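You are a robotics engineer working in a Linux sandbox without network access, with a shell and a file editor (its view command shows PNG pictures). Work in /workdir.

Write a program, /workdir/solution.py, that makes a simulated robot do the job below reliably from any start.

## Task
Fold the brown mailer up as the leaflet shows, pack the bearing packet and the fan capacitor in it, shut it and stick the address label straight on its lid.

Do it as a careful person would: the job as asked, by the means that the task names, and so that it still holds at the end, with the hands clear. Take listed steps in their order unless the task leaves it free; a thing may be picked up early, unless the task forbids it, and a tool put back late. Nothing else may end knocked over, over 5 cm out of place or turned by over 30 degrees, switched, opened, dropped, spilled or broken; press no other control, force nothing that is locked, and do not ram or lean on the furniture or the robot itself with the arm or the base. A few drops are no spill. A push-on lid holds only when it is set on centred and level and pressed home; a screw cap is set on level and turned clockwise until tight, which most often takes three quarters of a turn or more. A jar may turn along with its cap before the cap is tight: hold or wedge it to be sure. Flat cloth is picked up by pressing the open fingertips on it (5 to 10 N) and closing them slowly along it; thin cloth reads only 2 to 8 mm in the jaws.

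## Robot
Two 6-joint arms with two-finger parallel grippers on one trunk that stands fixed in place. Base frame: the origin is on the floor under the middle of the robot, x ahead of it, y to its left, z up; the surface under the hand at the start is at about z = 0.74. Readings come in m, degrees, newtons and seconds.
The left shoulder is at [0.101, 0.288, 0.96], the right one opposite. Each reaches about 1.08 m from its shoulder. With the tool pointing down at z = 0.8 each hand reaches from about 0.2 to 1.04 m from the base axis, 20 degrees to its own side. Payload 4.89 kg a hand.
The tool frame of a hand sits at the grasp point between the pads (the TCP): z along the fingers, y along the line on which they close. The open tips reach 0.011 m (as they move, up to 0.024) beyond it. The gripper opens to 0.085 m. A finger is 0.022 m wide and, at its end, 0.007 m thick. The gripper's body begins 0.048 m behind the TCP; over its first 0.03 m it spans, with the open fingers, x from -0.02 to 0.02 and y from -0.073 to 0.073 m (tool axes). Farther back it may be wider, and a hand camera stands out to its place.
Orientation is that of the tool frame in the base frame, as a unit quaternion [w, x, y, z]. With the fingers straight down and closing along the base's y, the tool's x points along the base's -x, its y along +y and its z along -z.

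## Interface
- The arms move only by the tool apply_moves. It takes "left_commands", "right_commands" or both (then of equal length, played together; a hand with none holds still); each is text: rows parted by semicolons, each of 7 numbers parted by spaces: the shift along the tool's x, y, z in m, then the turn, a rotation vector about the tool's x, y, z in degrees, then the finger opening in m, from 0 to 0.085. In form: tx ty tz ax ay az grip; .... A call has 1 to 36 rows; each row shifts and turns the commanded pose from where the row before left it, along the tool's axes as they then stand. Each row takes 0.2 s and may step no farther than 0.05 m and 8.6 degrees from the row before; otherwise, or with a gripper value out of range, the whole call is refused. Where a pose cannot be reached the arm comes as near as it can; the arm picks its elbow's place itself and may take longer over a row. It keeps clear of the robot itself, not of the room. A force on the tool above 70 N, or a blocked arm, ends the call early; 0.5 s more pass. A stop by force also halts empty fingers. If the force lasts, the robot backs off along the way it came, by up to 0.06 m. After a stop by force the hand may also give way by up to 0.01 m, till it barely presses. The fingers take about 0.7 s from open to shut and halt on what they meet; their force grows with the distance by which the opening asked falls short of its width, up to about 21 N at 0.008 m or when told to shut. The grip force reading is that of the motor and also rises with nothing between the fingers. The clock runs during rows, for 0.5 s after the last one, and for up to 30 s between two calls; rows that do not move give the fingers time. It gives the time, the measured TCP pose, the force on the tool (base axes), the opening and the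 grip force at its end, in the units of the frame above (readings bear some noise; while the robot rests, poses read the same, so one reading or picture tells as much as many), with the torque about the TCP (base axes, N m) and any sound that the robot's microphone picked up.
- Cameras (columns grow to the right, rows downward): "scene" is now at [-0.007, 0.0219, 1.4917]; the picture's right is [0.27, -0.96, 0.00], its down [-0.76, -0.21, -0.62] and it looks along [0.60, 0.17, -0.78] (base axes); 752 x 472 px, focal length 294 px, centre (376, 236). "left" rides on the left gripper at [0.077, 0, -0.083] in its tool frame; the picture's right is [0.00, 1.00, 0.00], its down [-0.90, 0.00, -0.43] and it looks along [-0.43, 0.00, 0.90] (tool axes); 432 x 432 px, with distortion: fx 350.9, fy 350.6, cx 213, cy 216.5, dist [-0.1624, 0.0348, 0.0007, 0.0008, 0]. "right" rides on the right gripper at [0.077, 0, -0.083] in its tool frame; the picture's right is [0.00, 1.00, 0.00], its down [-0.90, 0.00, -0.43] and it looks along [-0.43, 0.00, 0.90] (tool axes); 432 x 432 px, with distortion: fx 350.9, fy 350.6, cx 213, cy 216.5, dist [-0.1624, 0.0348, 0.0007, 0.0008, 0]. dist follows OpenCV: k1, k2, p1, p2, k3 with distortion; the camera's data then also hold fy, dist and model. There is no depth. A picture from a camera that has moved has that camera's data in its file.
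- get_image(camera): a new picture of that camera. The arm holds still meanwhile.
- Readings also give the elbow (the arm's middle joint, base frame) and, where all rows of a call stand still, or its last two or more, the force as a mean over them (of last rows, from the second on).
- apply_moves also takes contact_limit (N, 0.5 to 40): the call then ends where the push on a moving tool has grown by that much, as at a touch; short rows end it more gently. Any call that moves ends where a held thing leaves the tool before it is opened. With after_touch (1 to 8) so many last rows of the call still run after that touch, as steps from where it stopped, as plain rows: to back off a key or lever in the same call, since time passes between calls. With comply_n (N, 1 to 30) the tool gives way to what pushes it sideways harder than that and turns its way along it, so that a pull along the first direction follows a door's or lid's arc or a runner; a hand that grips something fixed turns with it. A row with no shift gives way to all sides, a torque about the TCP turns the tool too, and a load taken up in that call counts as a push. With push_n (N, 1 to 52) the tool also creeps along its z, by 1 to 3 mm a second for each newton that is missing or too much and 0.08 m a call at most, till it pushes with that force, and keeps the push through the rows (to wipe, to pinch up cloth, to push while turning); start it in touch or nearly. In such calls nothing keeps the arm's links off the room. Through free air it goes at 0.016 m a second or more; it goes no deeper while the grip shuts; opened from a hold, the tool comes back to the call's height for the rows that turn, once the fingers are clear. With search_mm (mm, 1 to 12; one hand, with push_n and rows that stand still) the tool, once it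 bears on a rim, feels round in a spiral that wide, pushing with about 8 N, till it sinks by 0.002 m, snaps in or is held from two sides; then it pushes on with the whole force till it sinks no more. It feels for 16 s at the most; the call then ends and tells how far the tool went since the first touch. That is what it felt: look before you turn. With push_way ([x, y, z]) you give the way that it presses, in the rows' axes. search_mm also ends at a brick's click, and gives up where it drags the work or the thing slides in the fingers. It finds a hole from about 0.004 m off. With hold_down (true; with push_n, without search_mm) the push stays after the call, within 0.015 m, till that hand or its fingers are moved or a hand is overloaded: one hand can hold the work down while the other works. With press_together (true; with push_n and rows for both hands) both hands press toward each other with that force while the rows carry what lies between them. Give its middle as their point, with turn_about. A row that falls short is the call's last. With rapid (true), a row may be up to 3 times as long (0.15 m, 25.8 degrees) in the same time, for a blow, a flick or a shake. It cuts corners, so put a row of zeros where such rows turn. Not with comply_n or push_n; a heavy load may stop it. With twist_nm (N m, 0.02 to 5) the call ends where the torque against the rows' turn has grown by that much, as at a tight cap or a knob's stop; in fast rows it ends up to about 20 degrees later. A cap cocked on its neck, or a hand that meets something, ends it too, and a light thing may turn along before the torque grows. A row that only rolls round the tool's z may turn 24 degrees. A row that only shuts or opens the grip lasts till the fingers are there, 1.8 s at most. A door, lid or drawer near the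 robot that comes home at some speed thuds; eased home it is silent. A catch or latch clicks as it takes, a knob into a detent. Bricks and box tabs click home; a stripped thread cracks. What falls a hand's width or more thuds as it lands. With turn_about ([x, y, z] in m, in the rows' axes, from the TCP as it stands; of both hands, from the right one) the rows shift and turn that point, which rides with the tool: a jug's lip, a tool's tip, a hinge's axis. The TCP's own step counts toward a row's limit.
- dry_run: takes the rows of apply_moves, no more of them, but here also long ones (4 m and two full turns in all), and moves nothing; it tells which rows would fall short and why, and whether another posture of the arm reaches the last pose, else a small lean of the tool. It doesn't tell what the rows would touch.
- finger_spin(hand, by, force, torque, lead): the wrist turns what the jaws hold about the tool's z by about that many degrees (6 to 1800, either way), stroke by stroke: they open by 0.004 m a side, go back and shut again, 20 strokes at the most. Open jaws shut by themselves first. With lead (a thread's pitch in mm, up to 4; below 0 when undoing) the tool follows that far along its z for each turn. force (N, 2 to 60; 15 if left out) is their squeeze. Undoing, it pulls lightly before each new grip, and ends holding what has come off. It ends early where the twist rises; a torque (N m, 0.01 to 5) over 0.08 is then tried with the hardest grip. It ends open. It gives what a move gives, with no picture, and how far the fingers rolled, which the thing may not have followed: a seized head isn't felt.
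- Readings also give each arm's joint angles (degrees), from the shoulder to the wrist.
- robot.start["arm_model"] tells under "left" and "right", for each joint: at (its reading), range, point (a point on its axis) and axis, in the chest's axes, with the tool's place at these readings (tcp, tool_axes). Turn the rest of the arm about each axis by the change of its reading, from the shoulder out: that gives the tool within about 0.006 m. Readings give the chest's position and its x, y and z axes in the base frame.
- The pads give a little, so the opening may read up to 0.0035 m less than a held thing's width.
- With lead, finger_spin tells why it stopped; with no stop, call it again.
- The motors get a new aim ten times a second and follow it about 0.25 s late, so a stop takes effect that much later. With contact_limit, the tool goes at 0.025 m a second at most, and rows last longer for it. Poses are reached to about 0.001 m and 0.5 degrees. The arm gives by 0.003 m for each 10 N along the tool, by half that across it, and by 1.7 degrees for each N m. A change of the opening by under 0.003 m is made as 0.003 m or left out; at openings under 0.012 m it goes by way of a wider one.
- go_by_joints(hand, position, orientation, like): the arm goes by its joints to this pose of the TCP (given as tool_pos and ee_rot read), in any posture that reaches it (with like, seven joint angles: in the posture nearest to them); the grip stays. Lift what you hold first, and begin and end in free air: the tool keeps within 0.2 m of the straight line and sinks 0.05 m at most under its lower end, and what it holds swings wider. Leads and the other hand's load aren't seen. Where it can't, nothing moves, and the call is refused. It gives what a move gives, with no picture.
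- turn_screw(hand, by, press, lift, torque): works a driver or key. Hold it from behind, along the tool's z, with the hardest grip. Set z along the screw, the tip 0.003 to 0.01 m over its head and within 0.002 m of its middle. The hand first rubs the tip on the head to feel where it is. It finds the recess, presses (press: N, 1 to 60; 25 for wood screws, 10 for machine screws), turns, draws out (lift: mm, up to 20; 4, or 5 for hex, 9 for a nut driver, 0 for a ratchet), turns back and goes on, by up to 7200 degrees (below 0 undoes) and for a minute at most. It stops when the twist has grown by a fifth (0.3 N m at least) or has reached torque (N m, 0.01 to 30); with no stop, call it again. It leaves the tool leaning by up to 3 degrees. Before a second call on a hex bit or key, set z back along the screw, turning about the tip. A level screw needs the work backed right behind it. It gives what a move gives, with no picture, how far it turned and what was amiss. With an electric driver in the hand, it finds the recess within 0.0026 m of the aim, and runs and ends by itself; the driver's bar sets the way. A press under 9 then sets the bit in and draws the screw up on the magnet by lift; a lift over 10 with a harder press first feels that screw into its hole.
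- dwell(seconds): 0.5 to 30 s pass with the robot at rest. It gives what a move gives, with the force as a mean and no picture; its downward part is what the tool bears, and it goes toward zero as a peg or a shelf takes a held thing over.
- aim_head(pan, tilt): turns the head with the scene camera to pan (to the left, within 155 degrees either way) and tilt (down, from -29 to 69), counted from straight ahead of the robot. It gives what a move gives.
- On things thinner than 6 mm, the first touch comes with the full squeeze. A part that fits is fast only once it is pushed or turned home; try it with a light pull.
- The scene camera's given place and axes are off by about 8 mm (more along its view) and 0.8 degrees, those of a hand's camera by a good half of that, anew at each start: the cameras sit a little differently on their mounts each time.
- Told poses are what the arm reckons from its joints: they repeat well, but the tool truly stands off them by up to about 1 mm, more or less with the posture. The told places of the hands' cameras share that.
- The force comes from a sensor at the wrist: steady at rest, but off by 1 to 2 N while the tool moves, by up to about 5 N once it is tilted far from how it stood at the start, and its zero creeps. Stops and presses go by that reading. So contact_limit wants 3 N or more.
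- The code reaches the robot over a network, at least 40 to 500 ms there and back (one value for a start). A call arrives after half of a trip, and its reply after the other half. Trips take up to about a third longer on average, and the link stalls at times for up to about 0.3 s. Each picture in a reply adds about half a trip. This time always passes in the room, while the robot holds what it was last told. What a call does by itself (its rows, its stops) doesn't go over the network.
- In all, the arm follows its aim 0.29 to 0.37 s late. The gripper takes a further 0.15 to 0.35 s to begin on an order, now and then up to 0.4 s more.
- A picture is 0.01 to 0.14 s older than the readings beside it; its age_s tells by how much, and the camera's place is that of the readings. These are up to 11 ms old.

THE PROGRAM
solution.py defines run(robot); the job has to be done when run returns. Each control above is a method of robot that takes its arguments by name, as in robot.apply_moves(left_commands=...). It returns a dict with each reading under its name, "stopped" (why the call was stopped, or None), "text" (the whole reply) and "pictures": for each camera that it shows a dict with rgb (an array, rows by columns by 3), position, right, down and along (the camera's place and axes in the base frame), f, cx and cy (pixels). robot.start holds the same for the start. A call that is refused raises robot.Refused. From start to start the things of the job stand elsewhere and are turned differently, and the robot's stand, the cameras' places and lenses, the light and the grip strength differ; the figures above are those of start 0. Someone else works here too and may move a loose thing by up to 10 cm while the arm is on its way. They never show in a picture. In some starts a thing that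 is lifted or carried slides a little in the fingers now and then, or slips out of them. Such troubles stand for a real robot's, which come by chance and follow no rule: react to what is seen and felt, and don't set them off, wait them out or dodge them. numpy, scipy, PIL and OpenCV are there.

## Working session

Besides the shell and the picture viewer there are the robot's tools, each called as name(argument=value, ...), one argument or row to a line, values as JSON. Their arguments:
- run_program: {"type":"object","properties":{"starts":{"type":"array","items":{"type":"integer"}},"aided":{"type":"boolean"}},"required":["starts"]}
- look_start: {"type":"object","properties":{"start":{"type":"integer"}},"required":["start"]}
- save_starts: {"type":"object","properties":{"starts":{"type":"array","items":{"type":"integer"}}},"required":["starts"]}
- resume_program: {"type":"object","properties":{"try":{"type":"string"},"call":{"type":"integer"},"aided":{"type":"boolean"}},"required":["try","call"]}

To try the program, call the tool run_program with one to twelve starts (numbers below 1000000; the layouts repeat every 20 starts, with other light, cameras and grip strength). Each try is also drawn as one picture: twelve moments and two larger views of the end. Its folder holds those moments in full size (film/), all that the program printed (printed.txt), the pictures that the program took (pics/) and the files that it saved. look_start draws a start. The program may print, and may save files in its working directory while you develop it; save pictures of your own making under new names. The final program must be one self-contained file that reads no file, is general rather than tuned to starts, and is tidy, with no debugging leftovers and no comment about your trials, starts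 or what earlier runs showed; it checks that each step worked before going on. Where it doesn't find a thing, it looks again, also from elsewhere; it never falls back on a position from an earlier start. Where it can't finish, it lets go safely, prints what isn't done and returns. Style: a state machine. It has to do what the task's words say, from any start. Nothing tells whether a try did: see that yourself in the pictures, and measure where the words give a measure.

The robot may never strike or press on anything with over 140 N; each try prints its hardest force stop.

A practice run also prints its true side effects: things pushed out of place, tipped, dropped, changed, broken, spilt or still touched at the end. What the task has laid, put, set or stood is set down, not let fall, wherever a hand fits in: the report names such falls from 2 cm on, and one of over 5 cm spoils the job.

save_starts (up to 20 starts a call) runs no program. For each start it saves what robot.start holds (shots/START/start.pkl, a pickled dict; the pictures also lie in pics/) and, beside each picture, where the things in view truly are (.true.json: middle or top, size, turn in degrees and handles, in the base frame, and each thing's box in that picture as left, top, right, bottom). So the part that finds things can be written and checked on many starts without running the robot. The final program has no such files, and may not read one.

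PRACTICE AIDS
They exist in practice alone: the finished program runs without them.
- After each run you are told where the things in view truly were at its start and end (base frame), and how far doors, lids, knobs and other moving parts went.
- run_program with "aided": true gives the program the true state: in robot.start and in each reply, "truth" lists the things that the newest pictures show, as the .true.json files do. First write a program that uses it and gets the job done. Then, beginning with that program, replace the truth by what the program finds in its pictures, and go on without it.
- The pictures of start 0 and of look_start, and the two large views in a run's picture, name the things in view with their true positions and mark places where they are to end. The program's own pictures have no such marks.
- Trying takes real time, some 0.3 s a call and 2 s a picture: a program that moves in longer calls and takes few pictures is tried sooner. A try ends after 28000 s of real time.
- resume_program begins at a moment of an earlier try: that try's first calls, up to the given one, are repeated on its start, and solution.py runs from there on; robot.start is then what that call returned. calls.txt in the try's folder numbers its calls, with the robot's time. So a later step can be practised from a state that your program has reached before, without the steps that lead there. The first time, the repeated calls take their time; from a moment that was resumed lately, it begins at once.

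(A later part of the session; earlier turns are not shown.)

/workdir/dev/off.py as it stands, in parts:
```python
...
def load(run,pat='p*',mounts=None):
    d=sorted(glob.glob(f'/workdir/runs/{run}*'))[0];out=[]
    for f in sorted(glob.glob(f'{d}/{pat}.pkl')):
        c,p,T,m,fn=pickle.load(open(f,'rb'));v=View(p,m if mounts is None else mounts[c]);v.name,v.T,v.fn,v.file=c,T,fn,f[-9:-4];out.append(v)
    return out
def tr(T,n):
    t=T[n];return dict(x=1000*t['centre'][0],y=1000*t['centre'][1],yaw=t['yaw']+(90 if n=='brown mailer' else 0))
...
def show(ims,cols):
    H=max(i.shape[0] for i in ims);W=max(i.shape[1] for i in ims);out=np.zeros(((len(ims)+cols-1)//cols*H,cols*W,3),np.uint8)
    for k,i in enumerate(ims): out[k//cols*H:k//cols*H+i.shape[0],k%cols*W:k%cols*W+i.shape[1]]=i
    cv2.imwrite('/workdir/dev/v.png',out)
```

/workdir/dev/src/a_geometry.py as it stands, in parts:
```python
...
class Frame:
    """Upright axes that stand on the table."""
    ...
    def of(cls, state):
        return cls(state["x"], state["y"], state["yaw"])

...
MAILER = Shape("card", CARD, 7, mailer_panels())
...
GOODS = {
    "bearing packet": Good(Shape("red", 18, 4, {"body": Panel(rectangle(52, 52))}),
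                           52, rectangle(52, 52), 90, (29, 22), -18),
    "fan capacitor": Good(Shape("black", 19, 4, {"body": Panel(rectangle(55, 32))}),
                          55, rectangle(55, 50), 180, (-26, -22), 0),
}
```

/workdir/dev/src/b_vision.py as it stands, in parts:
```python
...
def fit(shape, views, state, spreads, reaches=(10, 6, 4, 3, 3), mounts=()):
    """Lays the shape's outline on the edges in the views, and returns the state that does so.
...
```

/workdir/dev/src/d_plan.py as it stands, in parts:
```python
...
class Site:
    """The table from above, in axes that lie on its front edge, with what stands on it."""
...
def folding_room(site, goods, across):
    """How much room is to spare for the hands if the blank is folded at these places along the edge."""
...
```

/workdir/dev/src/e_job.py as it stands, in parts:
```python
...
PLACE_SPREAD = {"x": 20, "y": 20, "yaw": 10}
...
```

resume_program(
  try="040_start4",
  call=215,
  aided=true,
)

```text
start 4: the program ran to its end; ended at 512 s after 8 calls; force stops 0; side effects: spares box is still touched; picture: runs/041_start4/film.png
truly, at the start (base frame, m): brown mailer middle [0.741, 0.093, 0.741], turned -165.0 degrees; bearing packet middle [0.665, 0.408, 0.749], turned -1.0 degrees; brown mailer inside top [0.742, 0.089, 0.743], turned -165.0 degrees; fan capacitor middle [0.781, 0.328, 0.749], turned 121.0 degrees; address label middle [0.806, -0.261, 0.81], turned -127.0 degrees; brown mailer right lid wing middle [0.683, -0.115, 0.741], turned to 0.0 degrees (shut 90.0, open 0.0); brown mailer right back ear middle [0.647, -0.028, 0.741], turned to 0.0 degrees (shut 90.0, open 0.0); brown mailer right inner wall middle [0.548, 0.041, 0.741], turned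 to -0.0 degrees (shut 90.0, open 0.0); brown mailer right wall top middle [0.581, 0.05, 0.741], turned to 0.0 degrees (shut 90.0, open 0.0); brown mailer lid middle [0.789, -0.085, 0.741], turned to -0.0 degrees (shut 90.0, open 0.0); brown mailer right outer wall middle [0.615, 0.059, 0.741], turned to -0.0 degrees (shut 90.0, open 0.0); brown mailer tuck flap middle [0.812, -0.17, 0.741], turned to -0.0 degrees (shut 90.0, open 0.0); brown mailer back wall middle [0.765, 0.003, 0.741], turned to -0.0 degrees (shut 90.0, open 0.0); label feeder middle [0.85, -0.294, 0.792], turned -127.0 degrees; brown mailer right front ear middle [0.598, 0.149, 0.741], turned to -0.0 degrees (shut 90.0, open 0.0); brown mailer left lid wing middle [0.896, -0.057, 0.741], turned to 0.0 degrees (shut 90.0, open 0.0)
truly, at the end (base frame, m): brown mailer middle [0.577, 0.015, 0.741], turned -89.0 degrees; bearing packet middle [0.665, 0.408, 0.749], turned -1.0 degrees; brown mailer inside top [0.581, 0.015, 0.743], turned -89.0 degrees; fan capacitor middle [0.781, 0.328, 0.749], turned 121.0 degrees; address label middle [0.806, -0.261, 0.81], turned -127.0 degrees; brown mailer left inner wall middle [0.576, 0.106, 0.774], turned to 96.3 degrees (shut 90.0, open 0.0); brown mailer left outer wall middle [0.576, 0.113, 0.773], turned to 89.6 degrees (shut 90.0, open 0.0); brown mailer left wall top middle [0.576, 0.11, 0.805], turned to 83.0 degrees (shut 90.0, open 0.0); brown mailer left front ear middle [0.541, 0.11, 0.773], turned to 89.5 degrees (shut 90.0, open 0.0); brown mailer front wall middle [0.515, 0.014, 0.773], turned to 87.9 degrees (shut 90.0, open 0.0); brown mailer right front ear middle [0.544, -0.084, 0.773], turned to 82.4 degrees (shut 90.0, open 0.0);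 brown mailer right back ear middle [0.614, -0.082, 0.773], turned to 84.7 degrees (shut 90.0, open 0.0); brown mailer back wall middle [0.64, 0.016, 0.773], turned to 87.9 degrees (shut 90.0, open 0.0); brown mailer right outer wall middle [0.579, -0.115, 0.741], turned to 0.0 degrees (shut 90.0, open 0.0); brown mailer lid middle [0.642, 0.016, 0.864], turned to 0.9 degrees (shut 90.0, open 0.0); brown mailer right inner wall middle [0.58, -0.184, 0.742], turned to -0.0 degrees (shut 90.0, open 0.0)
truly, parts that move: brown mailer right lid wing turns from 90 (shut) to 0 (open) degrees: 0 at the start, 0 to 0.1 on the way, 0 at the end; brown mailer right back ear turns from 90 (shut) to 0 (open) degrees: 0 at the start, -29.1 to 145.7 on the way, 84.7 at the end; brown mailer right inner wall turns from 90 (shut) to 0 (open) degrees: -0 at the start, -0 to -0 on the way, -0 at the end; brown mailer right wall top turns from 90 (shut) to 0 (open) degrees: 0 at the start, 0 to 1.7 on the way, 1.2 at the end; brown mailer lid turns from 90 (shut) to 0 (open) degrees: -0 at the start, -0 to 6.5 on the way, 0.9 at the end; brown mailer right outer wall turns from 90 (shut) to 0 (open) degrees: -0 at the start, -0.2 to 1 on the way, 0 at the end; brown mailer tuck flap turns from 90 (shut) to 0 (open) degrees: -0 at the start, -0 to -0 on the way, 0 at the end; brown mailer back wall turns from 90 (shut) to 0 (open) degrees: -0 at the start, -0.5 to 148.4 on the way, 87.9 at the end
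```

```bash
cd /workdir; dev/l | cut -c1-220
```

```text
== 041_start4
#216 [498] experiment:1259 l:0.0,89.3,17.4 F=2,-2,-0 w=22.7 r:2.8,-30.1,4.9 F=-4,-1,30 | eRB=85 B=86 eRF=82 wL=8 F=86 eLF=89 Lo=89 Lt=90 Li=74 eLB=89 mailer@577,15,1,-89,0 packet@665,408,9,-1,0 capacitor@781,328,9,121,0 
#217 [501] experiment:1259 l:-0.2,92.7,18.4 F=0,-1,-1 w=16.4 r:2.9,-30.0,4.9 F=-5,-2,30 | Lt=75 Li=97
#218 [503] experiment:1259 l:-0.2,95.4,19.0 F=-3,0,-1 w=10.5 r:2.9,-30.0,4.9 F=-4,-2,30 HEARD click, click | B=88 F=88 Lt=80 Li=99
#219 [505] experiment:1259 l:-0.1,95.5,17.6 F=-0,1,3 w=10.1 r:2.9,-30.0,4.9 F=-4,-1,30
#220 [507] experiment:1259 l:-0.5,95.6,13.1 F=-1,1,2 w=10.1 r:2.9,-30.0,4.9 F=-4,-1,29 STOP stopped in row 4 (left hand): the held thing left the tool; the comman | Lt=82
#221 [508] experiment:1259 l:-0.6,95.5,13.3 F=-2,0,-2 w=10.1 r:3.0,-30.0,4.9 F=-4,-2,29 | Li=98
#222 [510] experiment:1259 l:0.2,95.6,12.1 F=-0,1,3 w=10.1 r:3.0,-30.0,4.9 F=-4,-1,30
#223 [512] experiment:1260 l:0.2,95.5,11.1 F=-0,0,0 w=30.1 r:3.0,-30.0,4.9 F=-4,-2,29
```

```bash
cd /workdir; cat > /tmp/a.py <<'E'
exec(open('/workdir/dev/off.py').read())
V=load('040')
print([(v.file,v.name,v.fn) for v in V[:20]])
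ims=[]
for k,f in((7,'state_0027_bring_to_edge.pk'),(13,'state_0038_bring_to_edge.pk')):
    vs=V[k:k+3]
    d=pickle.load(open('/workdir/runs/040_start4/'+f,'rb'))[0]
    T=vs[0].T;tb=Frame.of(d['table']);m=fit(MAILER,vs[:1],tr(T,'brown mailer'),PLACE_SPREAD)
    goods={n:tr(T,n) for n in GOODS}
    s=Site(tb,vs,m,goods)
    v=np.arange(-150,200,20.);print(tb.origin,v,folding_room(s,goods,v))
    im=cv2.cvtColor(255-120*s.standing,cv2.COLOR_GRAY2BGR)[::-1,::-1]
    ims.append(cv2.resize(im,None,fx=1.6,fy=1.6,interpolation=cv2.INTER_NEAREST))
    ims.append(vs[0].rgb.clip(0,255).astype(np.uint8)[:,:,::-1])
show(ims,2)
E
python3 /tmp/a.py
```

```text
[('p0002', 'scene', 'survey'), ('p0004', 'left', 'survey'), ('p0005', 'right', 'survey'), ('p0007', 'left', 'survey'), ('p0008', 'right', 'survey'), ('p0010', 'left', 'survey'), ('p0011', 'right', 'survey'), ('p0013', 'scene', 'survey_site'), ('p0014', 'left', 'survey_site'), ('p0015', 'right', 'survey_site'), ('p0017', 'scene', 'slide'), ('p0018', 'left', 'slide'), ('p0019', 'right', 'slide'), ('p0029', 'scene', 'survey_site'), ('p0030', 'left', 'survey_site'), ('p0031', 'right', 'survey_site'), ('p0036', 'scene', 'view_mailer'), ('p0037', 'left', 'view_mailer'), ('p0038', 'right', 'view_mailer'), ('p0040', 'scene', 'survey_site')]
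[553.1  28.1 740. ] [-150. -130. -110.  -90.  -70.  -50.  -30.  -10.   10.   30.   50.   70.   90.  110.  130.  150.  170.  190.] [ 0.   0.   0.  20.  40.  48.  48.  34.4 14.4  0.   0.   0.   0.   0.   0.   0.   0.   0. ]
[553.1  28.1 740. ] [-150. -130. -110.  -90.  -70.  -50.  -30.  -10.   10.   30.   50.   70.   90.  110.  130.  150.  170.  190.] [0. 0. 0. 0. 0. 0. 0. 0. 0. 0. 0. 0. 0. 0. 0. 0. 0. 0.]
```

View /workdir/dev/v.png

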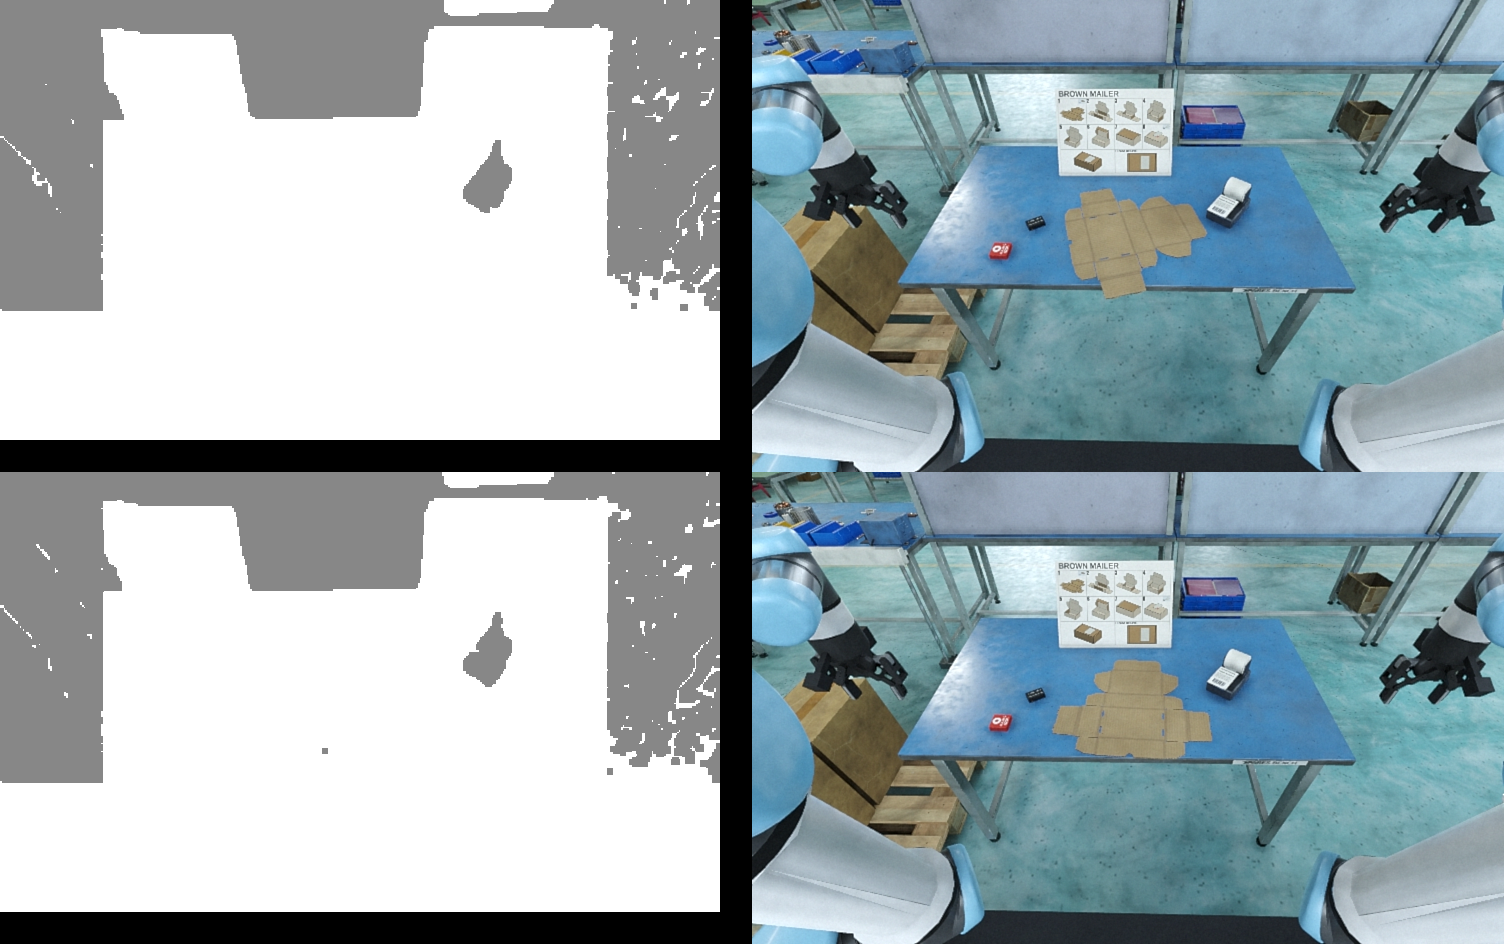

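```bash
cd /workdir; cat runs/029_start0/solution.py | head -40; cut -c1-230 runs/029_start0/log.txt | head -40; cat dev/geo.py
```

```text
import sys,re; sys.path.insert(0,'/workdir/dev')
from steps import *
def run(robot):
    b=B2(robot)
    b.tp();b.g={'left':0,'right':0}
    S=(1,-1);W=wingpose
    b.mv2({s:[W(b,s,89,3,0.03,a=190),W(b,s,89,3,0.03)] for s in S},tag='in')
    b.mv2({s:[W(b,s,89,3,0.003,cmd=0,n=6)] for s in S},tag='shut',keep=True)
    for a0,a1 in((5,45),(50,95)): b.mv2({s:[W(b,s,89,al,0.003,cmd=0) for al in range(a0,a1+1,5)] for s in S},tag='fold',keep=True)
    b.pic('scene','s0')
    for p0,p1 in((90,110),(115,125),(130,135),(140,145)): b.mv2({s:[W(b,s,p,95 if p<135 else 91,0.003,cmd=0) for p in range(p0,p1+1,5)] for s in S},tag='lid',keep=True)
    b.pic('scene','s1');b.dw(5)
    b.mv2({s:[W(b,s,145,91,0.014,n=4),W(b,s,145,91,0.014,a=135,n=5)] for s in S},tag='off',keep=True)
    b.dw(3);b.pic('scene','s2');b.dw(3)
[348] in l:63.2,116.3,168.8 e=-0.1,-0.6,0.5 F=0.3,0.3,0.3 w=29.9 r:62.6,-117.2,168.6 e=-0.7,-0.3,0.3 F=0.1,-0.3,0.3 w=29.9 | lid=1 Lo=90 Lt=84 Li=95 Ro=90 Rt=86 Ri=94 eLF=90 eRF=90 eLB=90 eRB=90 wL=8 @[0.524, 0.047, 0.741] -91.0 t
[350] shut l:63.0,116.5,168.9 e=-0.3,-0.4,-0.1 F=0.3,0.8,0.5 w=2.7 r:62.6,-117.2,168.8 e=-0.7,-0.3,-0.2 F=-0.3,-0.3,0.0 w=2.7 | Lo=90 Lt=84 Li=95 Ro=90 Rt=86 Ri=94 eLF=90 eRF=90 eLB=90 eRB=90 wL=3 wR=3 @[0.524, 0.047, 0.741] -91.0
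[353] fold l:43.2,108.7,169.2 e=-0.4,0.5,-0.1 F=0.2,0.3,-0.1 w=3.1 r:42.8,-107.9,169.1 e=-0.8,0.3,-0.2 F=0.0,-1.1,-0.5 w=3.1 | Lo=90 Lt=84 Li=95 Ro=90 Rt=86 Ri=94 eLF=90 eRF=90 eLB=90 eRB=90 wL=44 wR=45 @[0.524, 0.047, 0.742] -91.
[356] fold l:34.9,84.5,169.5 e=-0.0,0.1,0.0 F=-0.1,0.3,0.4 w=3.1 r:34.5,-84.7,169.3 e=-0.5,-0.3,-0.2 F=-1.1,-0.7,0.3 w=3.1 | Lo=90 Lt=84 Li=95 Ro=90 Rt=86 Ri=94 eLF=90 eRF=90 eLB=90 eRB=90 wL=94 wR=95 @[0.525, 0.046, 0.742] -91.0 
[358] lid l:-0.4,84.7,153.6 e=0.4,0.3,1.2 F=0.2,-0.2,2.3 w=3.1 r:-1.7,-84.5,153.3 e=-0.9,-0.2,0.9 F=0.9,0.7,0.9 w=3.1 | lid=18 Lo=90 Lt=84 Li=95 Ro=90 Rt=86 Ri=94 eRF=90 wL=94 wR=95 @[0.527, 0.046, 0.742] -91.0 t0
[359] lid l:-21.1,84.8,133.7 e=0.3,0.5,0.8 F=0.9,1.4,2.4 w=3.1 r:-22.1,-84.7,132.9 e=-0.8,-0.3,-0.0 F=0.6,-1.6,0.0 w=3.1 | lid=34 Lt=84 Li=95 Ro=90 Rt=86 Ri=94 eLF=90 eRF=90 wL=94 wR=94 @[0.527, 0.047, 0.742] -91.0 t0
[360] lid l:-31.5,87.2,117.9 e=0.5,0.7,0.7 F=-0.0,1.7,1.6 w=3.1 r:-32.3,-86.2,118.0 e=-0.3,0.3,0.8 F=0.3,-0.9,1.5 w=3.1 | Lo=90 Lt=84 Li=95 Ro=90 Rt=86 Ri=94 eLF=90 eRF=90 wL=90 wR=91 @[0.527, 0.047, 0.742] -91.0 t0
[362] lid l:-39.4,87.1,100.6 e=0.3,0.6,0.7 F=-0.3,3.1,1.6 w=3.1 r:-40.1,-86.3,100.5 e=-0.4,0.2,0.6 F=0.0,-0.2,0.5 w=3.1
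[367] dw l:-39.5,87.1,100.6 e=0.2,0.6,0.7 F=-1.6,2.2,1.3 w=3.1 r:-40.2,-86.4,100.5 e=-0.5,0.1,0.6 F=0.0,-0.1,0.8 w=3.1 | lid=54 Lo=90 Lt=84 Li=95 Ro=90 Rt=86 Ri=94 eLF=90 eRF=90 eRB=90 wL=90 wR=91 @[0.527, 0.047, 0.742] -91.0 t0
[370] off l:-84.6,87.6,131.7 e=0.2,1.2,0.2 F=-1.2,4.0,-1.5 w=13.9 r:-85.5,-87.4,131.5 e=-0.6,-0.9,-0.0 F=-0.8,-2.3,-0.5 w=13.9 | F=89 lid=36 Lo=90 Lt=84 Li=95 Ro=90 Rt=86 Ri=94 eLF=90 eRF=90 wL=87 wR=87 @[0.527, 0.047, 0.741] -91.
[374] dw l:-84.5,87.5,131.8 e=0.3,1.1,0.3 F=-1.6,4.1,-1.4 w=13.9 r:-85.3,-87.3,131.6 e=-0.4,-0.8,0.1 F=-0.9,-2.0,-0.2 w=13.9
[378] dw l:-84.4,87.6,131.8 e=0.4,1.2,0.3 F=-1.7,3.9,-1.3 w=13.9 r:-85.3,-87.3,131.6 e=-0.4,-0.8,0.1 F=-0.8,-2.2,-0.2 w=13.9
"""offline geometry: blank model, gripper point cloud, clearance, arm IK"""
from lib2 import *
import pickle
def mirror(P): return [(u,-v) for u,v in P]
def sym(P): return list(P)+mirror(P)[::-1]
def panels():
    D={'base':(None,None,None,sym([(-61.6,98.2),(61.6,98.2)]))}
    D['F']=('base',(-61.6,0),(0,1),sym([(-122,96),(-61.6,96)]))
    D['B']=('base',(61.6,0),(0,-1),sym([(61.6,96),(124.6,96)]))
    D['lid']=('B',(124.6,0),(0,-1),sym([(124.6,87),(244.3,87)]))
    D['tuck']=('lid',(244.3,0),(0,-1),sym([(244.3,81),(282,81),(295,76),(300,63)]))
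    for s,n in((1,'L'),(-1,'R')):
        m=lambda P:[(u,s*v) for u,v in P]
        D['e'+n+'F']=('F',(0,s*95),(s,0),m([(-63,95),(-63,151),(-105,151),(-118,127),(-120,95)]))
        D['e'+n+'B']=('B',(0,s*95),(s,0),m([(63,95),(63,151),(105,151),(118,127),(120,95)]))
        D['w'+n]=('lid',(0,s*87),(s,0),m([(128,87),(131,97),(140,110),(179,138),(219,138),(237,100),(237,87)]))
        D[n+'o']=('base',(0,s*98.2),(s,0),m([(-61.6,98.2),(-61.6,161.3),(61.6,161.3),(61.6,98.2)]))
        D[n+'t']=(n+'o',(0,s*161.3),(s,0),m([(-58,161.3),(-58,168),(58,168),(58,161.3)]))
        D[n+'i']=(n+'t',(0,s*168),(s,0),m([(-57.5,168),(-54,227.5),(54,227.5),(57.5,168)]))
    return D
PAN=panels()
def poses(A,base=None):
    T={'base':base if base is not None else (np.eye(3),np.array([0,0,1.5]))}
    for n,(p,pt,ax,_) in PAN.items():
        if p is None: continue
        R,t=T[p]; r=rot([*ax,0],A.get(n,0)); o=np.array([*pt,0.])
        T[n]=(R@r,t+R@(o-r@o))
    return T
def gripper(g=0):
    """points in tool axes (mm, from the TCP)"""
    P=[];tip=reach(g);w=g*500
    def box(x,y0,y1,h0,h1,st=3.):
        X,Y,H=np.meshgrid(np.linspace(-x,x,int(2*x/st)+2),np.linspace(y0,y1,int(abs(y1-y0)/st)+2),np.linspace(h0,h1,int(abs(h1-h0)/st)+2))
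        P.append(np.stack([X.ravel(),Y.ravel(),-H.ravel()],1))
    for s in(1,-1):
        box(11,s*w,s*(w+6.5),-tip,-tip+37)
        box(11,s*(w+6.5),s*(w+13),-tip+7,-tip+40)
        f=g/0.085
        a=np.array([30+44*f,20+15*f]);b=np.array([62+12*f,64+20*f]);c=np.array([w+13,-tip+37])
        for p,q,x in((c,a,11),(a,b,14),(b,np.array([40,100]),19)):
            for t in np.linspace(0,1,14):
                y,h=p+(q-p)*t; P.append(np.array([[xx,s*y,-h] for xx in(-x,0,x)]))
    box(19,-20,20,48,100,6)
    for h in np.arange(100,245,8):
        a=np.linspace(0,2*np.pi,24,endpoint=False);r=37.5 if h<150 else 45
        P.append(np.stack([r*np.cos(a),r*np.sin(a),-h+0*a],1))
    X,Y,H=np.meshgrid(np.linspace(38,97,10),np.linspace(-21,21,6),np.linspace(81,115,6));P.append(np.stack([X.ravel(),Y.ravel(),-H.ravel()],1))
    X,Y,H=np.meshgrid(np.linspace(-54,-30,5),np.linspace(-12,12,4),np.linspace(82,122,6));P.append(np.stack([X.ravel(),Y.ravel(),-H.ravel()],1))
    return np.vstack(P)
_G={}
def pdist(Q,poly):
    poly=np.array(poly,float);a=poly;b=np.roll(poly,-1,0);d=b-a
    r=Q[:,None,:2]-a;t=np.clip((r*d).sum(-1)/(d*d).sum(-1),0,1)
    e=np.linalg.norm(r-t[...,None]*d,axis=-1).min(1)
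    cr=((a[:,1]>Q[:,None,1])!=(b[:,1]>Q[:,None,1]))&(Q[:,None,0]<a[:,0]+(Q[:,None,1]-a[:,1])*d[:,0]/np.where(d[:,1]==0,1e-9,d[:,1]))
    e=np.where(cr.sum(1)%2==1,0,e)
    return np.hypot(e,Q[:,2])-1.5
def cloud(tip,R,g=0,off=(0,0,0)):
    if g not in _G:_G[g]=gripper(g)
    p=np.array(tip,float)-R@(np.array([0,0,reach(g)])+off)
    return _G[g]@R.T+p,_G[g]
def clear(tip,R,A,g=0,off=(0,0,0),base=None,edge=-25,show=12):
    W,G=cloud(tip,R,g,off);out=[]
    for n,(Rp,t) in poses(A,base).items():
        d=pdist((W-t)@Rp,PAN[n][3]);i=d.argmin()
        if d[i]<show: out.append(f'{n}:{d[i]:.0f}(h{-G[i,2]:.0f})')
    d=np.hypot(np.maximum(W[:,2],0),np.maximum(edge-W[:,0],0));i=d.argmin()
    if d[i]<show: out.append(f'table:{d[i]:.0f}(h{-G[i,2]:.0f})')
    return ' '.join(out)
class Arm:
    def __init__(s,start,h):
        m=start['arm_model'][h];s.m=m;s.k=[0,1,3,4,5,6]
        s.at=np.array(m['at'])[s.k];s.pt=np.array(m['point'])[s.k];s.ax=np.array(m['axis'])[s.k];s.rg=np.array(m['range'])[s.k]
        s.Rc=np.array(start['chest axes']).T;s.pc=np.array(start['chest position'])
    def fk(s,q):
        R=np.eye(3);t=np.zeros(3);pts=[];axs=[]
        for i in range(6):
            pts.append(R@s.pt[i]+t);axs.append(R@s.ax[i])
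            r=rot(s.ax[i],q[i]-s.at[i]);t=t+R@(s.pt[i]-r@s.pt[i]);R=R@r
        p=R@np.array(s.m['tcp'])+t
        return s.Rc@p+s.pc,s.Rc@R@np.array(s.m['tool_axes']).T,np.array(pts)@s.Rc.T+s.pc,np.array(axs)@s.Rc.T
    def ik(s,p,R,q=None):
        q=s.at.copy() if q is None else np.array(q,float)
        for _ in range(200):
            p0,R0,pts,axs=s.fk(q)
            e=np.r_[p-p0,0.3*Rot.from_matrix(R@R0.T).as_rotvec()]
            if np.linalg.norm(e)<1e-4: break
            J=np.vstack([np.cross(axs,p0-pts).T,0.3*axs.T])
            d=np.degrees(np.linalg.solve(J.T@J+1e-4*np.eye(6),J.T@e));q=q+d*min(1,10/np.abs(d).max())
        return q,np.linalg.norm(e),min((q-s.rg[:,0]).min(),(s.rg[:,1]-q).min())
def margin(tip,R,A,g=0,off=(0,0,0),skip=(),hmin=-5,edge=-25,cap=40):
    W,G=cloud(tip,R,g,off);m=-G[:,2]>hmin;W=W[m];G=G[m];best=(cap,'')
    for n,(Rp,t) in poses(A).items():
        if n in skip: continue
        Q=(W-t)@Rp;k=np.abs(Q[:,2])<best[0]+2
        if not k.any(): continue
        d=pdist(Q[k],PAN[n][3]);i=d.argmin()
        if d[i]<best[0]: best=(d[i],f'{n}(h{-G[k][i,2]:.0f})')
    d=np.hypot(np.maximum(W[:,2],0),np.maximum(edge-W[:,0],0));i=d.argmin()
    if d[i]<best[0]: best=(d[i],f'table(h{-G[i,2]:.0f})')
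    return best
def search(f,dus,dvs,yaws,top=6):
    out=[]
    for du in dus:
        for dv in dvs:
            for y in yaws:
                m=min(f(lean(du,dv,y)));out.append((round(m[0],1),du,dv,y,m[1]))
    out.sort(reverse=True);print(*out[:top],sep='\n')
from scipy.spatial import cKDTree
def hh(a,b):
    """a,b: (tip,R,g,off)"""
    A,GA=cloud(*a);B,GB=cloud(*b);d,j=cKDTree(B).query(A);i=d.argmin()
    return round(d[i],1),f'hand(h{-GA[i,2]:.0f}/h{-GB[j[i],2]:.0f})'
```

```bash
cd /workdir; cut -c1-210 runs/032_start0/log.txt | head -40; cut -c1-210 runs/033_start0/log.txt | head -30;  cut -c1-200 runs/036_start0/log.txt | head -40
```

```text
[384] in l:83.4,17.0,68.8 e=0.0,0.4,-0.3 F=1.4,3.2,-3.0 r:-45.4,0.8,230.1 e=-0.4,0.8,0.2 F=-2.8,2.1,-1.5 w=40.1 | F=89 B=91 lid=36 Lo=90 Lt=84 Li=95 Ro=90 Rt=86 Ri=94 eLF=90 wL=87 wR=87 @[0.527, 0.047, 0.741] -
[385] gap9.0 (lF=1,3,-3) r:-43.7,0.1,227.1 e=-0.1,0.1,-0.2 F=-3.3,2.8,-1.8 w=40.1
[386] gap7.5 (lF=1,3,-3) r:-42.8,0.6,226.2 e=0.1,0.6,0.2 F=-2.4,2.3,-2.7 w=40.1
[387] gap6.0 (lF=2,3,-3) r:-41.9,0.8,224.8 e=0.3,0.8,0.2 F=-2.6,1.6,-2.4 w=40.1
[388] gap4.5 (lF=1,4,-3) r:-41.6,0.9,222.9 e=-0.1,0.9,-0.4 F=-2.6,2.3,-2.0 w=40.1
[389] gap3.0 (lF=2,3,-3) r:-40.8,1.1,222.0 e=-0.0,1.1,0.0 F=-2.3,2.4,-2.7 w=40.1
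[390] gap1.5 (lF=1,4,-3) r:-40.8,1.1,220.8 e=-0.7,1.1,0.1 F=-2.9,2.4,-2.2 w=40.1
[391] gap0.0 (lF=1,4,-3) r:-40.5,1.1,220.5 e=-1.1,1.1,1.2 F=-5.6,4.3,2.0 w=40.1 | F=89 B=91 lid=36 tuck=2 Lo=90 Lt=84 Li=95 Ro=90 Rt=86 Ri=94 eLF=90 wL=87 wR=87 @[0.527, 0.047, 0.742] -91.0 t0
[392] gap-1.5 (lF=2,3,-3) r:-39.6,0.8,219.9 e=-0.9,0.8,1.9 F=-6.7,3.2,3.6 w=40.1 | F=89 B=91 lid=37 tuck=2 Lo=90 Lt=84 Li=95 Ro=90 Rt=86 Ri=94 eLF=90 wL=87 wR=87 @[0.527, 0.047, 0.743] -91.0 t1
[394] 48,3 (lF=2,3,-3) r:-57.9,0.8,205.6 e=-1.9,0.8,1.4 F=-6.5,2.5,4.6 w=40.1 | F=89 B=91 lid=44 tuck=4 Lo=90 Lt=84 Li=95 Ro=90 Rt=86 Ri=94 eLF=90 wL=88 wR=88 @[0.528, 0.047, 0.742] -91.0 t1
[395] 42,4 (lF=3,3,-3) r:-72.2,0.7,191.9 e=-1.6,0.7,1.7 F=-6.3,1.9,3.5 w=40.1 | F=89 B=90 lid=49 tuck=5 Lo=90 Lt=84 Li=95 Ro=90 Rt=86 Ri=94 eLF=90 wL=88 wR=88 @[0.528, 0.047, 0.742] -91.0 t0
[397] 37,6 (lF=3,4,-3) r:-83.9,0.3,177.9 e=-1.6,0.3,1.5 F=-6.2,1.9,3.2 w=40.1 | F=89 B=90 lid=54 tuck=6 Lo=90 Lt=84 Li=95 Ro=90 Rt=86 Ri=94 eLF=90 wL=88 wR=88 @[0.529, 0.046, 0.741] -91.0 t0
[399] 39,22 (lF=6,3,-3) r:-89.7,1.4,168.6 e=-3.2,1.4,1.4 F=-10.5,1.5,5.2 w=39.4 | F=89 B=90 lid=58 tuck=8 Lo=90 Lt=84 Li=95 Rt=86 Ri=94 wL=88 wR=88 @[0.529, 0.047, 0.742] -91.0 t0
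[400] 41,35 (lF=12,2,-3) r:-91.1,1.0,162.4 e=-3.8,1.0,2.7 F=-14.6,1.6,7.4 w=39.4 | F=89 B=90 lid=60 tuck=14 Lo=90 Lt=84 Li=95 Rt=86 Ri=94 wL=88 wR=88 @[0.53, 0.047, 0.744] -91.0 t2
[401] 42,48 (lF=7,4,-4) r:-90.1,0.4,150.1 e=-2.9,0.4,1.0 F=-7.5,0.3,3.0 w=39.4 | F=89 B=90 lid=52 tuck=44 Lo=90 Lt=84 Li=95 Rt=86 Ri=94 wL=88 wR=88 @[0.53, 0.047, 0.742] -91.0 t1
[402] 42,60 (lF=5,4,-3) r:-88.1,0.4,137.6 e=-2.1,0.4,0.5 F=-5.2,1.2,1.8 w=40.1 | F=89 B=90 lid=50 tuck=60 Lo=90 Lt=84 Li=95 Rt=86 Ri=94 wL=88 wR=88 @[0.529, 0.047, 0.742] -91.0 t0
[404] 42,75 (lF=5,4,-3) r:-82.7,0.4,123.6 e=-1.4,0.4,0.6 F=-4.5,0.3,1.1 w=40.1 | F=89 B=90 lid=49 tuck=76 Lo=90 Lt=84 Li=95 Rt=86 Ri=94 wL=88 wR=88 @[0.529, 0.047, 0.741] -91.0 t0
[406] 41,90 (lF=4,5,-2) r:-74.8,0.5,109.0 e=-0.9,0.5,0.5 F=-3.1,-0.7,1.8 w=40.1 | F=90 B=90 lid=49 tuck=92 Lo=90 Lt=84 Li=95 Rt=86 eLF=90 wL=88 wR=88 @[0.529, 0.047, 0.741] -91.0 t0
[407] 40,100 (lF=4,4,-3) r:-68.1,0.5,100.0 e=-1.1,0.5,0.1 F=-3.0,0.7,1.5 w=40.1 | F=90 B=90 lid=49 tuck=101 Lo=90 Lt=84 Li=95 Rt=86 eLF=90 wL=88 wR=88 @[0.529, 0.047, 0.741] -91.0 t0
[408] 39,108 (lF=3,4,-3) r:-61.5,0.5,93.7 e=-0.7,0.5,-0.3 F=-2.8,0.3,0.9 w=40.1 | F=90 B=90 lid=48 tuck=109 Lo=90 Lt=84 Li=95 Rt=86 eLF=90 wL=88 wR=88 @[0.529, 0.047, 0.741] -91.0 t0
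[412] dw l:84.1,17.3,69.1 e=0.7,0.7,0.0 F=3.0,4.2,-2.9 r:-61.6,0.4,93.7 e=-0.8,0.4,-0.3 F=-2.9,0.0,1.0 w=40.1 | F=90 B=90 lid=48 tuck=109 Lo=90 Lt=84 Li=95 Rt=86 eLF=90 wL=88 wR=88 @[0.529, 0.046, 0.741] -91.0 
[414] rim (lF=3,4,-4) r:-70.0,0.5,85.8 e=-0.3,0.5,1.4 F=-3.2,-1.9,5.0 w=40.1 | F=90 B=90 lid=48 tuck=99 Lo=90 Lt=84 Li=95 Ro=90 Rt=86 Ri=94 eLF=90 wL=88 wR=88 @[0.529, 0.046, 0.741] -91.0 t0
[416] hold (lF=3,4,-4) r:-69.9,0.5,85.0 e=-0.2,0.5,0.6 F=-3.4,-1.0,16.3 w=41.5 | F=90 B=90 lid=48 tuck=99 Lo=90 Lt=84 Li=95 Ro=90 Rt=86 Ri=94 eLF=90 wL=88 wR=88 @[0.529, 0.046, 0.742] -91.0 t0
[420] over l:19.8,46.0,147.0 e=-1.1,-0.1,0.3 F=1.1,0.8,-0.8 (rF=-2,-2,14) | F=90 B=90 lid=48 tuck=99 Lo=90 Lt=84 Li=95 Ro=90 Rt=86 Ri=94 eLF=90 wL=88 wR=88 @[0.529, 0.046, 0.741] -91.0 t0
[421] th35 l:13.9,45.9,141.0 e=3.3,-0.1,5.0 F=8.9,-1.7,8.5 (rF=-4,-0,15) | F=89 B=91 lid=47 tuck=99 Lo=90 Lt=84 Li=95 Ro=90 Rt=86 Ri=94 eLF=90 wL=88 wR=88 @[0.529, 0.046, 0.742] -91.0 t0
[422] th28 l:6.1,46.0,131.3 e=1.5,-0.1,3.9 F=5.7,-0.7,6.0 (rF=-4,-1,15) | F=89 B=91 lid=56 tuck=107 Lo=90 Lt=84 Li=95 Ro=90 Rt=86 Ri=94 eLF=90 wL=88 wR=88 @[0.529, 0.047, 0.742] -91.0 t0
[424] th22 l:1.3,46.1,122.6 e=0.6,0.1,2.6 F=2.9,1.4,3.8 (rF=-4,-1,15) | F=90 B=91 lid=63 tuck=109 Lo=90 Lt=84 Li=95 Ro=90 Rt=86 Ri=94 eLF=90 wL=88 wR=88 @[0.529, 0.047, 0.741] -91.0 t0
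[425] th16 l:-1.6,46.1,116.0 e=0.7,0.0,3.1 F=3.0,0.5,5.0 (rF=-3,-1,15) | F=90 B=91 lid=68 tuck=108 Lo=90 Lt=84 Li=95 Ro=90 Rt=86 Ri=94 eLF=90 wL=88 wR=88 @[0.529, 0.047, 0.741] -91.0 t0
[426] th12 l:-3.3,46.1,111.2 e=0.6,0.1,3.2 F=3.0,0.2,5.8 (rF=-3,-1,15) | F=90 B=91 lid=72 tuck=109 Lo=90 Lt=84 Li=95 Ro=90 Rt=86 Ri=94 eLF=90 wL=89 wR=89 @[0.529, 0.047, 0.741] -91.0 t0
[428] away r:-88.2,-10.7,105.1 e=15.7,29.3,-57.2 F=0.1,-0.2,0.6 w=40.1 STOP left | F=88 B=91 lid=73 tuck=101 Lo=90 Lt=84 Li=95 Rt=86 Ri=94 eLF=90 wL=89 wR=89 @[0.529, 0.047, 0.741] -91.0 t0
[429] th8 l:-4.6,46.2,106.1 e=0.6,0.2,3.1 F=0.5,1.5,3.7 | F=88 B=91 lid=76 tuck=100 Lo=90 Lt=84 Li=95 Rt=86 Ri=94 eLF=90 wL=89 wR=89 @[0.529, 0.047, 0.741] -91.0 t0
[430] th4 l:-5.5,46.2,101.1 e=0.7,0.1,3.2 F=0.8,1.4,3.1 | F=89 B=91 lid=80 tuck=98 Lo=90 Lt=84 Li=95 Rt=86 Ri=94 eLF=90 wL=89 wR=89 @[0.529, 0.047, 0.741] -91.0 t0
[432] th1 l:-6.2,45.9,97.0 e=0.5,-0.2,3.0 F=0.8,0.7,2.1 | F=89 B=91 lid=84 tuck=95 Lo=90 Lt=84 Li=95 Rt=86 Ri=94 eLF=90 wL=89 wR=89 @[0.529, 0.047, 0.741] -91.0 t0
[433] th-1 l:-6.4,46.0,94.0 e=0.6,-0.1,2.6 F=1.1,0.5,2.9 | F=89 B=91 lid=86 tuck=94 Lo=90 Lt=84 Li=95 Rt=86 Ri=94 eLF=90 wL=89 wR=89 @[0.529, 0.047, 0.741] -91.0 t0
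[434] th-3 l:-6.8,46.1,91.4 e=0.3,0.0,2.6 F=1.4,-0.1,3.0 | F=89 B=91 lid=88 tuck=92 Lo=90 Lt=84 Li=95 Rt=86 Ri=94 eLF=90 wL=89 wR=89 @[0.529, 0.047, 0.741] -91.0 t0
[439] dw l:-6.7,46.1,91.0 e=0.4,0.0,2.2 F=1.4,0.4,2.2 r:-88.3,-10.6,105.0 e=-0.1,0.1,-0.1 F=-0.0,0.1,0.3 w=40.1 | F=89 B=91 lid=88 tuck=91 Lo=90 Lt=84 Li=95 Rt=86 Ri=94 eLF=90 wL=89 wR=89 @[0.529, 0.047, 0.741]
[440] th0 l:-6.8,46.2,94.5 e=0.1,0.1,1.8 F=1.0,0.2,-1.2
[441] th3 l:-6.7,46.1,98.2 e=-0.3,0.0,1.6 F=0.5,0.3,-0.9
[442] th8 l:-4.8,46.6,104.6 e=0.4,0.5,1.6 F=0.9,0.6,-1.1
[444] th15 l:-3.1,46.4,113.5 e=-0.4,0.3,1.8 F=0.5,0.2,-0.9
[445] th30 l:6.4,46.1,131.9 e=0.2,0.0,2.0 F=0.5,0.7,-0.8
[469] dw l:0.1,220.2,243.2 e=0.1,0.2,-1.0 F=0.2,-0.6,0.2 r:-0.4,-220.3,243.1 e=-0.4,-0.3,-1.1 F=-0.7,-0.1,0.1 | B=91 lid=88 tuck=91 Lo=90 Lt=84 Li=95 Ro=90 Rt=86 Ri=94 eLF=90 wL=89 wR=89 @[0.529, 0.047, 0.741] 
[492] pre l:83.6,166.8,206.8 e=-0.2,-0.3,-0.0 F=0.1,3.4,-3.6 r:-31.1,-20.7,142.5 e=-0.1,0.3,0.4 F=0.3,-3.1,1.1 w=0.3 | F=89 B=91 lid=88 tuck=91 Lt=84 Li=95 Ro=90 Rt=87 Ri=93 wR=88 @[0.54, 0.052, 0.741
    [(array([ 11., -20., 114.]), -96.0, 37, [0.828, 0.88])]
[494] z110 (lF=0,3,-4) r:-30.5,-21.4,122.1 e=-0.1,-0.4,-0.0 F=0.3,-3.1,0.8 w=0.3 | F=89 B=91 lid=88 tuck=91 Lo=90 Lt=84 Li=95 Ro=90 Rt=87 Ri=93 wL=89 wR=88 @[0.54, 0.052, 0.741] -96.0 t0
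    [(array([ 12., -21.,  93.]), -96.0, 38, [0.806, 0.859])]
[495] z100 (lF=0,3,-4) r:-37.0,-21.2,112.3 e=0.2,-0.2,0.2 F=0.6,-3.6,0.8 w=0.3
    [(array([  8., -21.,  88.]), -96.0, 29, [0.806, 0.85])]
[497] z90 (lF=1,4,-4) r:-42.0,-20.9,102.4 e=-0.3,0.1,0.3 F=0.5,-2.8,0.5 w=0.3 | F=89 B=91 lid=88 tuck=91 Lt=84 Li=95 Ro=90 Rt=87 Ri=93 eRF=90 wL=89 wR=88 @[0.54, 0.052, 0.741] -96.0 t0
    [(array([  6., -21.,  83.]), -96.0, 21, [0.806, 0.84])]
[498] z80 (lF=0,4,-4) r:-44.5,-21.2,93.0 e=0.0,-0.2,0.9 F=0.5,-2.4,1.0 w=0.3 | F=89 B=91 lid=88 tuck=91 Lt=84 Li=95 Ro=90 Rt=87 Ri=93 eRF=90 wL=89 wR=88 @[0.54, 0.051, 0.741] -96.0 t0
    [(array([  4., -20.,  78.]), -96.0, 12, [0.806, 0.83])]
[500] z75 (lF=1,4,-4) r:-45.5,-21.5,87.7 e=-0.1,-0.5,0.6 F=0.5,-2.6,0.9 w=0.3
    [(array([  3., -21.,  76.]), -96.0, 3, [0.806, 0.825])]
[503] press l:31.4,-15.3,92.2 e=0.2,-0.5,2.6 F=-0.7,0.5,6.0 (rF=1,-2,-3) | F=89 B=91 lid=88 tuck=91 Lt=84 Li=95 Ro=90 Rt=87 Ri=93 eRF=90 wL=89 wR=88 @[0.539, 0.051, 0.742] -96.0 t0
    [(array([  3., -21.,  75.]), -96.0, 3, [0.806, 0.824])]
[505] open (lF=-1,1,4) r:-45.2,-21.4,90.0 e=-0.0,-0.4,-0.2 F=-0.0,-2.5,0.8 w=8.2 | F=89 B=91 lid=89 tuck=90 Lo=90 Lt=84 Li=95 Ro=90 Rt=87 Ri=93 eRF=90 wL=89 wR=88 @[0.539, 0.051, 0.741] -96.0 t0
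    [(array([  3., -21.,  75.]), -96.0, 2, [0.806, 0.824])]
[507] back (lF=-1,1,4) r:-57.0,-21.5,90.3 e=0.2,-0.5,0.1 F=0.6,-2.3,0.2 w=8.2
    [(array([  2., -21.,  72.]), -96.0, 2, [0.806, 0.818])]
[509] back (lF=-0,1,4) r:-75.1,-21.3,90.6 e=0.1,-0.3,0.4 F=0.8,-2.6,0.3 w=8.2
    [(array([  0., -21.,  66.]), -96.0, 1, [0.805, 0.807])]
[511] back (lF=-1,1,4) r:-107.5,-20.9,112.6 e=-0.1,0.1,0.4 F=0.4,-3.9,0.9 w=8.2 | F=89 B=91 lid=89 tuck=90 Lt=84 Li=95 Ro=90 Rt=87 Ri=93 eRF=90 wL=89 wR=88 @[0.539, 0.051, 0.741] -96.0 t0
    [(array([  1., -20.,  66.]), -96.0, 1, [0.805, 0.807])]
```

```bash
cd /workdir; grep -rhoE "STOP[^|]{0,150}" runs/0[0-2]*/log.txt | sed -E 's/[0-9.]+/N/g' | sort | uniq -c | sort -rn | head; grep -h -A14 -m1 "STOP stopped" runs/040_start4/texts.txt | cut -c1-400; python3 - <<'E'
import json,glob
for k in range(20):
    T={}
    for f in glob.glob(f'/workdir/shots/{k}/**/*.true.json',recursive=True):
        d=json.load(open(f));d=d if isinstance(d,list) else d.get('things',d)
        for t in d: T[t['name']]=t
    print(k,*[f"{n.split()[-1]}:{T[n]['centre'][0]*1000:.0f},{T[n]['centre'][1]*1000:.0f},{T[n]['yaw']:.0f}" for n in('brown mailer','bearing packet','fan capacitor','address label') if n in T])
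E
```

```text
     15 STOP left 
      5 STOP stopped in row N (right hand): the held thing left the tool; the commanded pose is now the measured one 
      3 STOP
      2 STOP stopped in row N (right hand): the force on the tool passed its limit at N N (the readings are from after the 
      2 STOP stopped in row N (left hand): the force on the tool passed its limit at N N (the readings 
      2 STOP stopped in row N (left hand): the force on the tool passed its limit at N N (the reading 
      2 STOP 
      1 STOP stopped in row N (right hand): the force on the tool passed its limit at N N (the reading 
#207 [482] fold_side_wall:1139 l:0.6,78.5,40.9 F=0,-1,2 w=45.5 r:2.4,-30.3,5.0 F=-5,-2,30 STOP stopped in row 4 (left hand): the held thing left the tool; the comman 
 clock: 481.7
left_tool_pos: [0.5748, 0.0946, 0.8027]
left_ee_rot: [0.003, -0.012, 0.999, -0.036]
left_contact_force: [0.2, -1.4, 1.9]
left_torque: [-0.02, -0.15, 0.03]
left_grip_width: 0.0455
left_gripper_force: 1.0
left_joint angles: [18.0, 30.4, 0.0, 106.3, 138.3, 86.2, 19.5]
left_elbow: [0.262, 0.3471, 1.3271]
right_tool_pos: [0.5753, -0.0209, 0.7683]
right_ee_rot: [0.116, -0.35, 0.927, 0.071]
right_contact_force: [-5.3, -2.0, 30.1]
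right_still pressing with: 30
right_torque: [-0.15, 0.18, 0.0]
0 mailer:490,82,-89 packet:679,474,154 capacitor:579,408,7 label:745,-123,-117
1 mailer:728,23,26 packet:544,485,132 capacitor:737,407,-172 label:585,-279,-124
2 mailer:589,108,167 packet:444,358,59 capacitor:431,257,-53 label:721,-198,-126
3 mailer:717,120,-171 packet:726,363,16 capacitor:606,441,-56 label:562,-246,-69
4 mailer:741,93,-165 packet:665,408,-1 capacitor:781,328,121 label:806,-261,-127
5 mailer:650,256,-100 packet:669,552,-132 capacitor:881,460,125 label:792,-137,-97
6 mailer:563,84,-29 packet:451,319,-131 capacitor:552,485,167 label:510,-286,-82
7 mailer:665,-43,-73 packet:923,271,-76 capacitor:816,325,50 label:926,-406,-61
8 mailer:635,62,-103 packet:930,150,-27 capacitor:868,310,-43 label:825,-233,-87
9 mailer:722,-57,-56 packet:668,227,20 capacitor:869,235,-149 label:711,-475,-80
10 mailer:713,56,-124 packet:620,395,1 capacitor:784,376,58 label:882,-254,-64
11 mailer:603,13,-73 packet:604,372,-109 capacitor:642,256,-84 label:807,-191,-68
12 mailer:654,74,127 packet:764,315,51 capacitor:621,412,-149 label:601,-286,-82
13 mailer:624,17,-64 packet:633,322,-167 capacitor:780,321,145 label:737,-273,-60
14 mailer:699,-147,73 packet:567,123,88 capacitor:724,217,-34 label:809,-424,-83
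15 mailer:631,30,-115 packet:618,330,-152 capacitor:727,376,120 label:748,-281,-81
16 mailer:718,-102,-97 packet:605,190,-152 capacitor:733,326,32 label:766,-416,-67
17 mailer:611,143,-161 packet:751,313,-2 capacitor:623,372,75 label:720,-216,-121
18 mailer:614,72,-123 packet:538,375,17 capacitor:644,333,-66 label:789,-250,-100
19 mailer:581,209,-78 packet:721,434,15 capacitor:624,496,103 label:598,-190,-113
```

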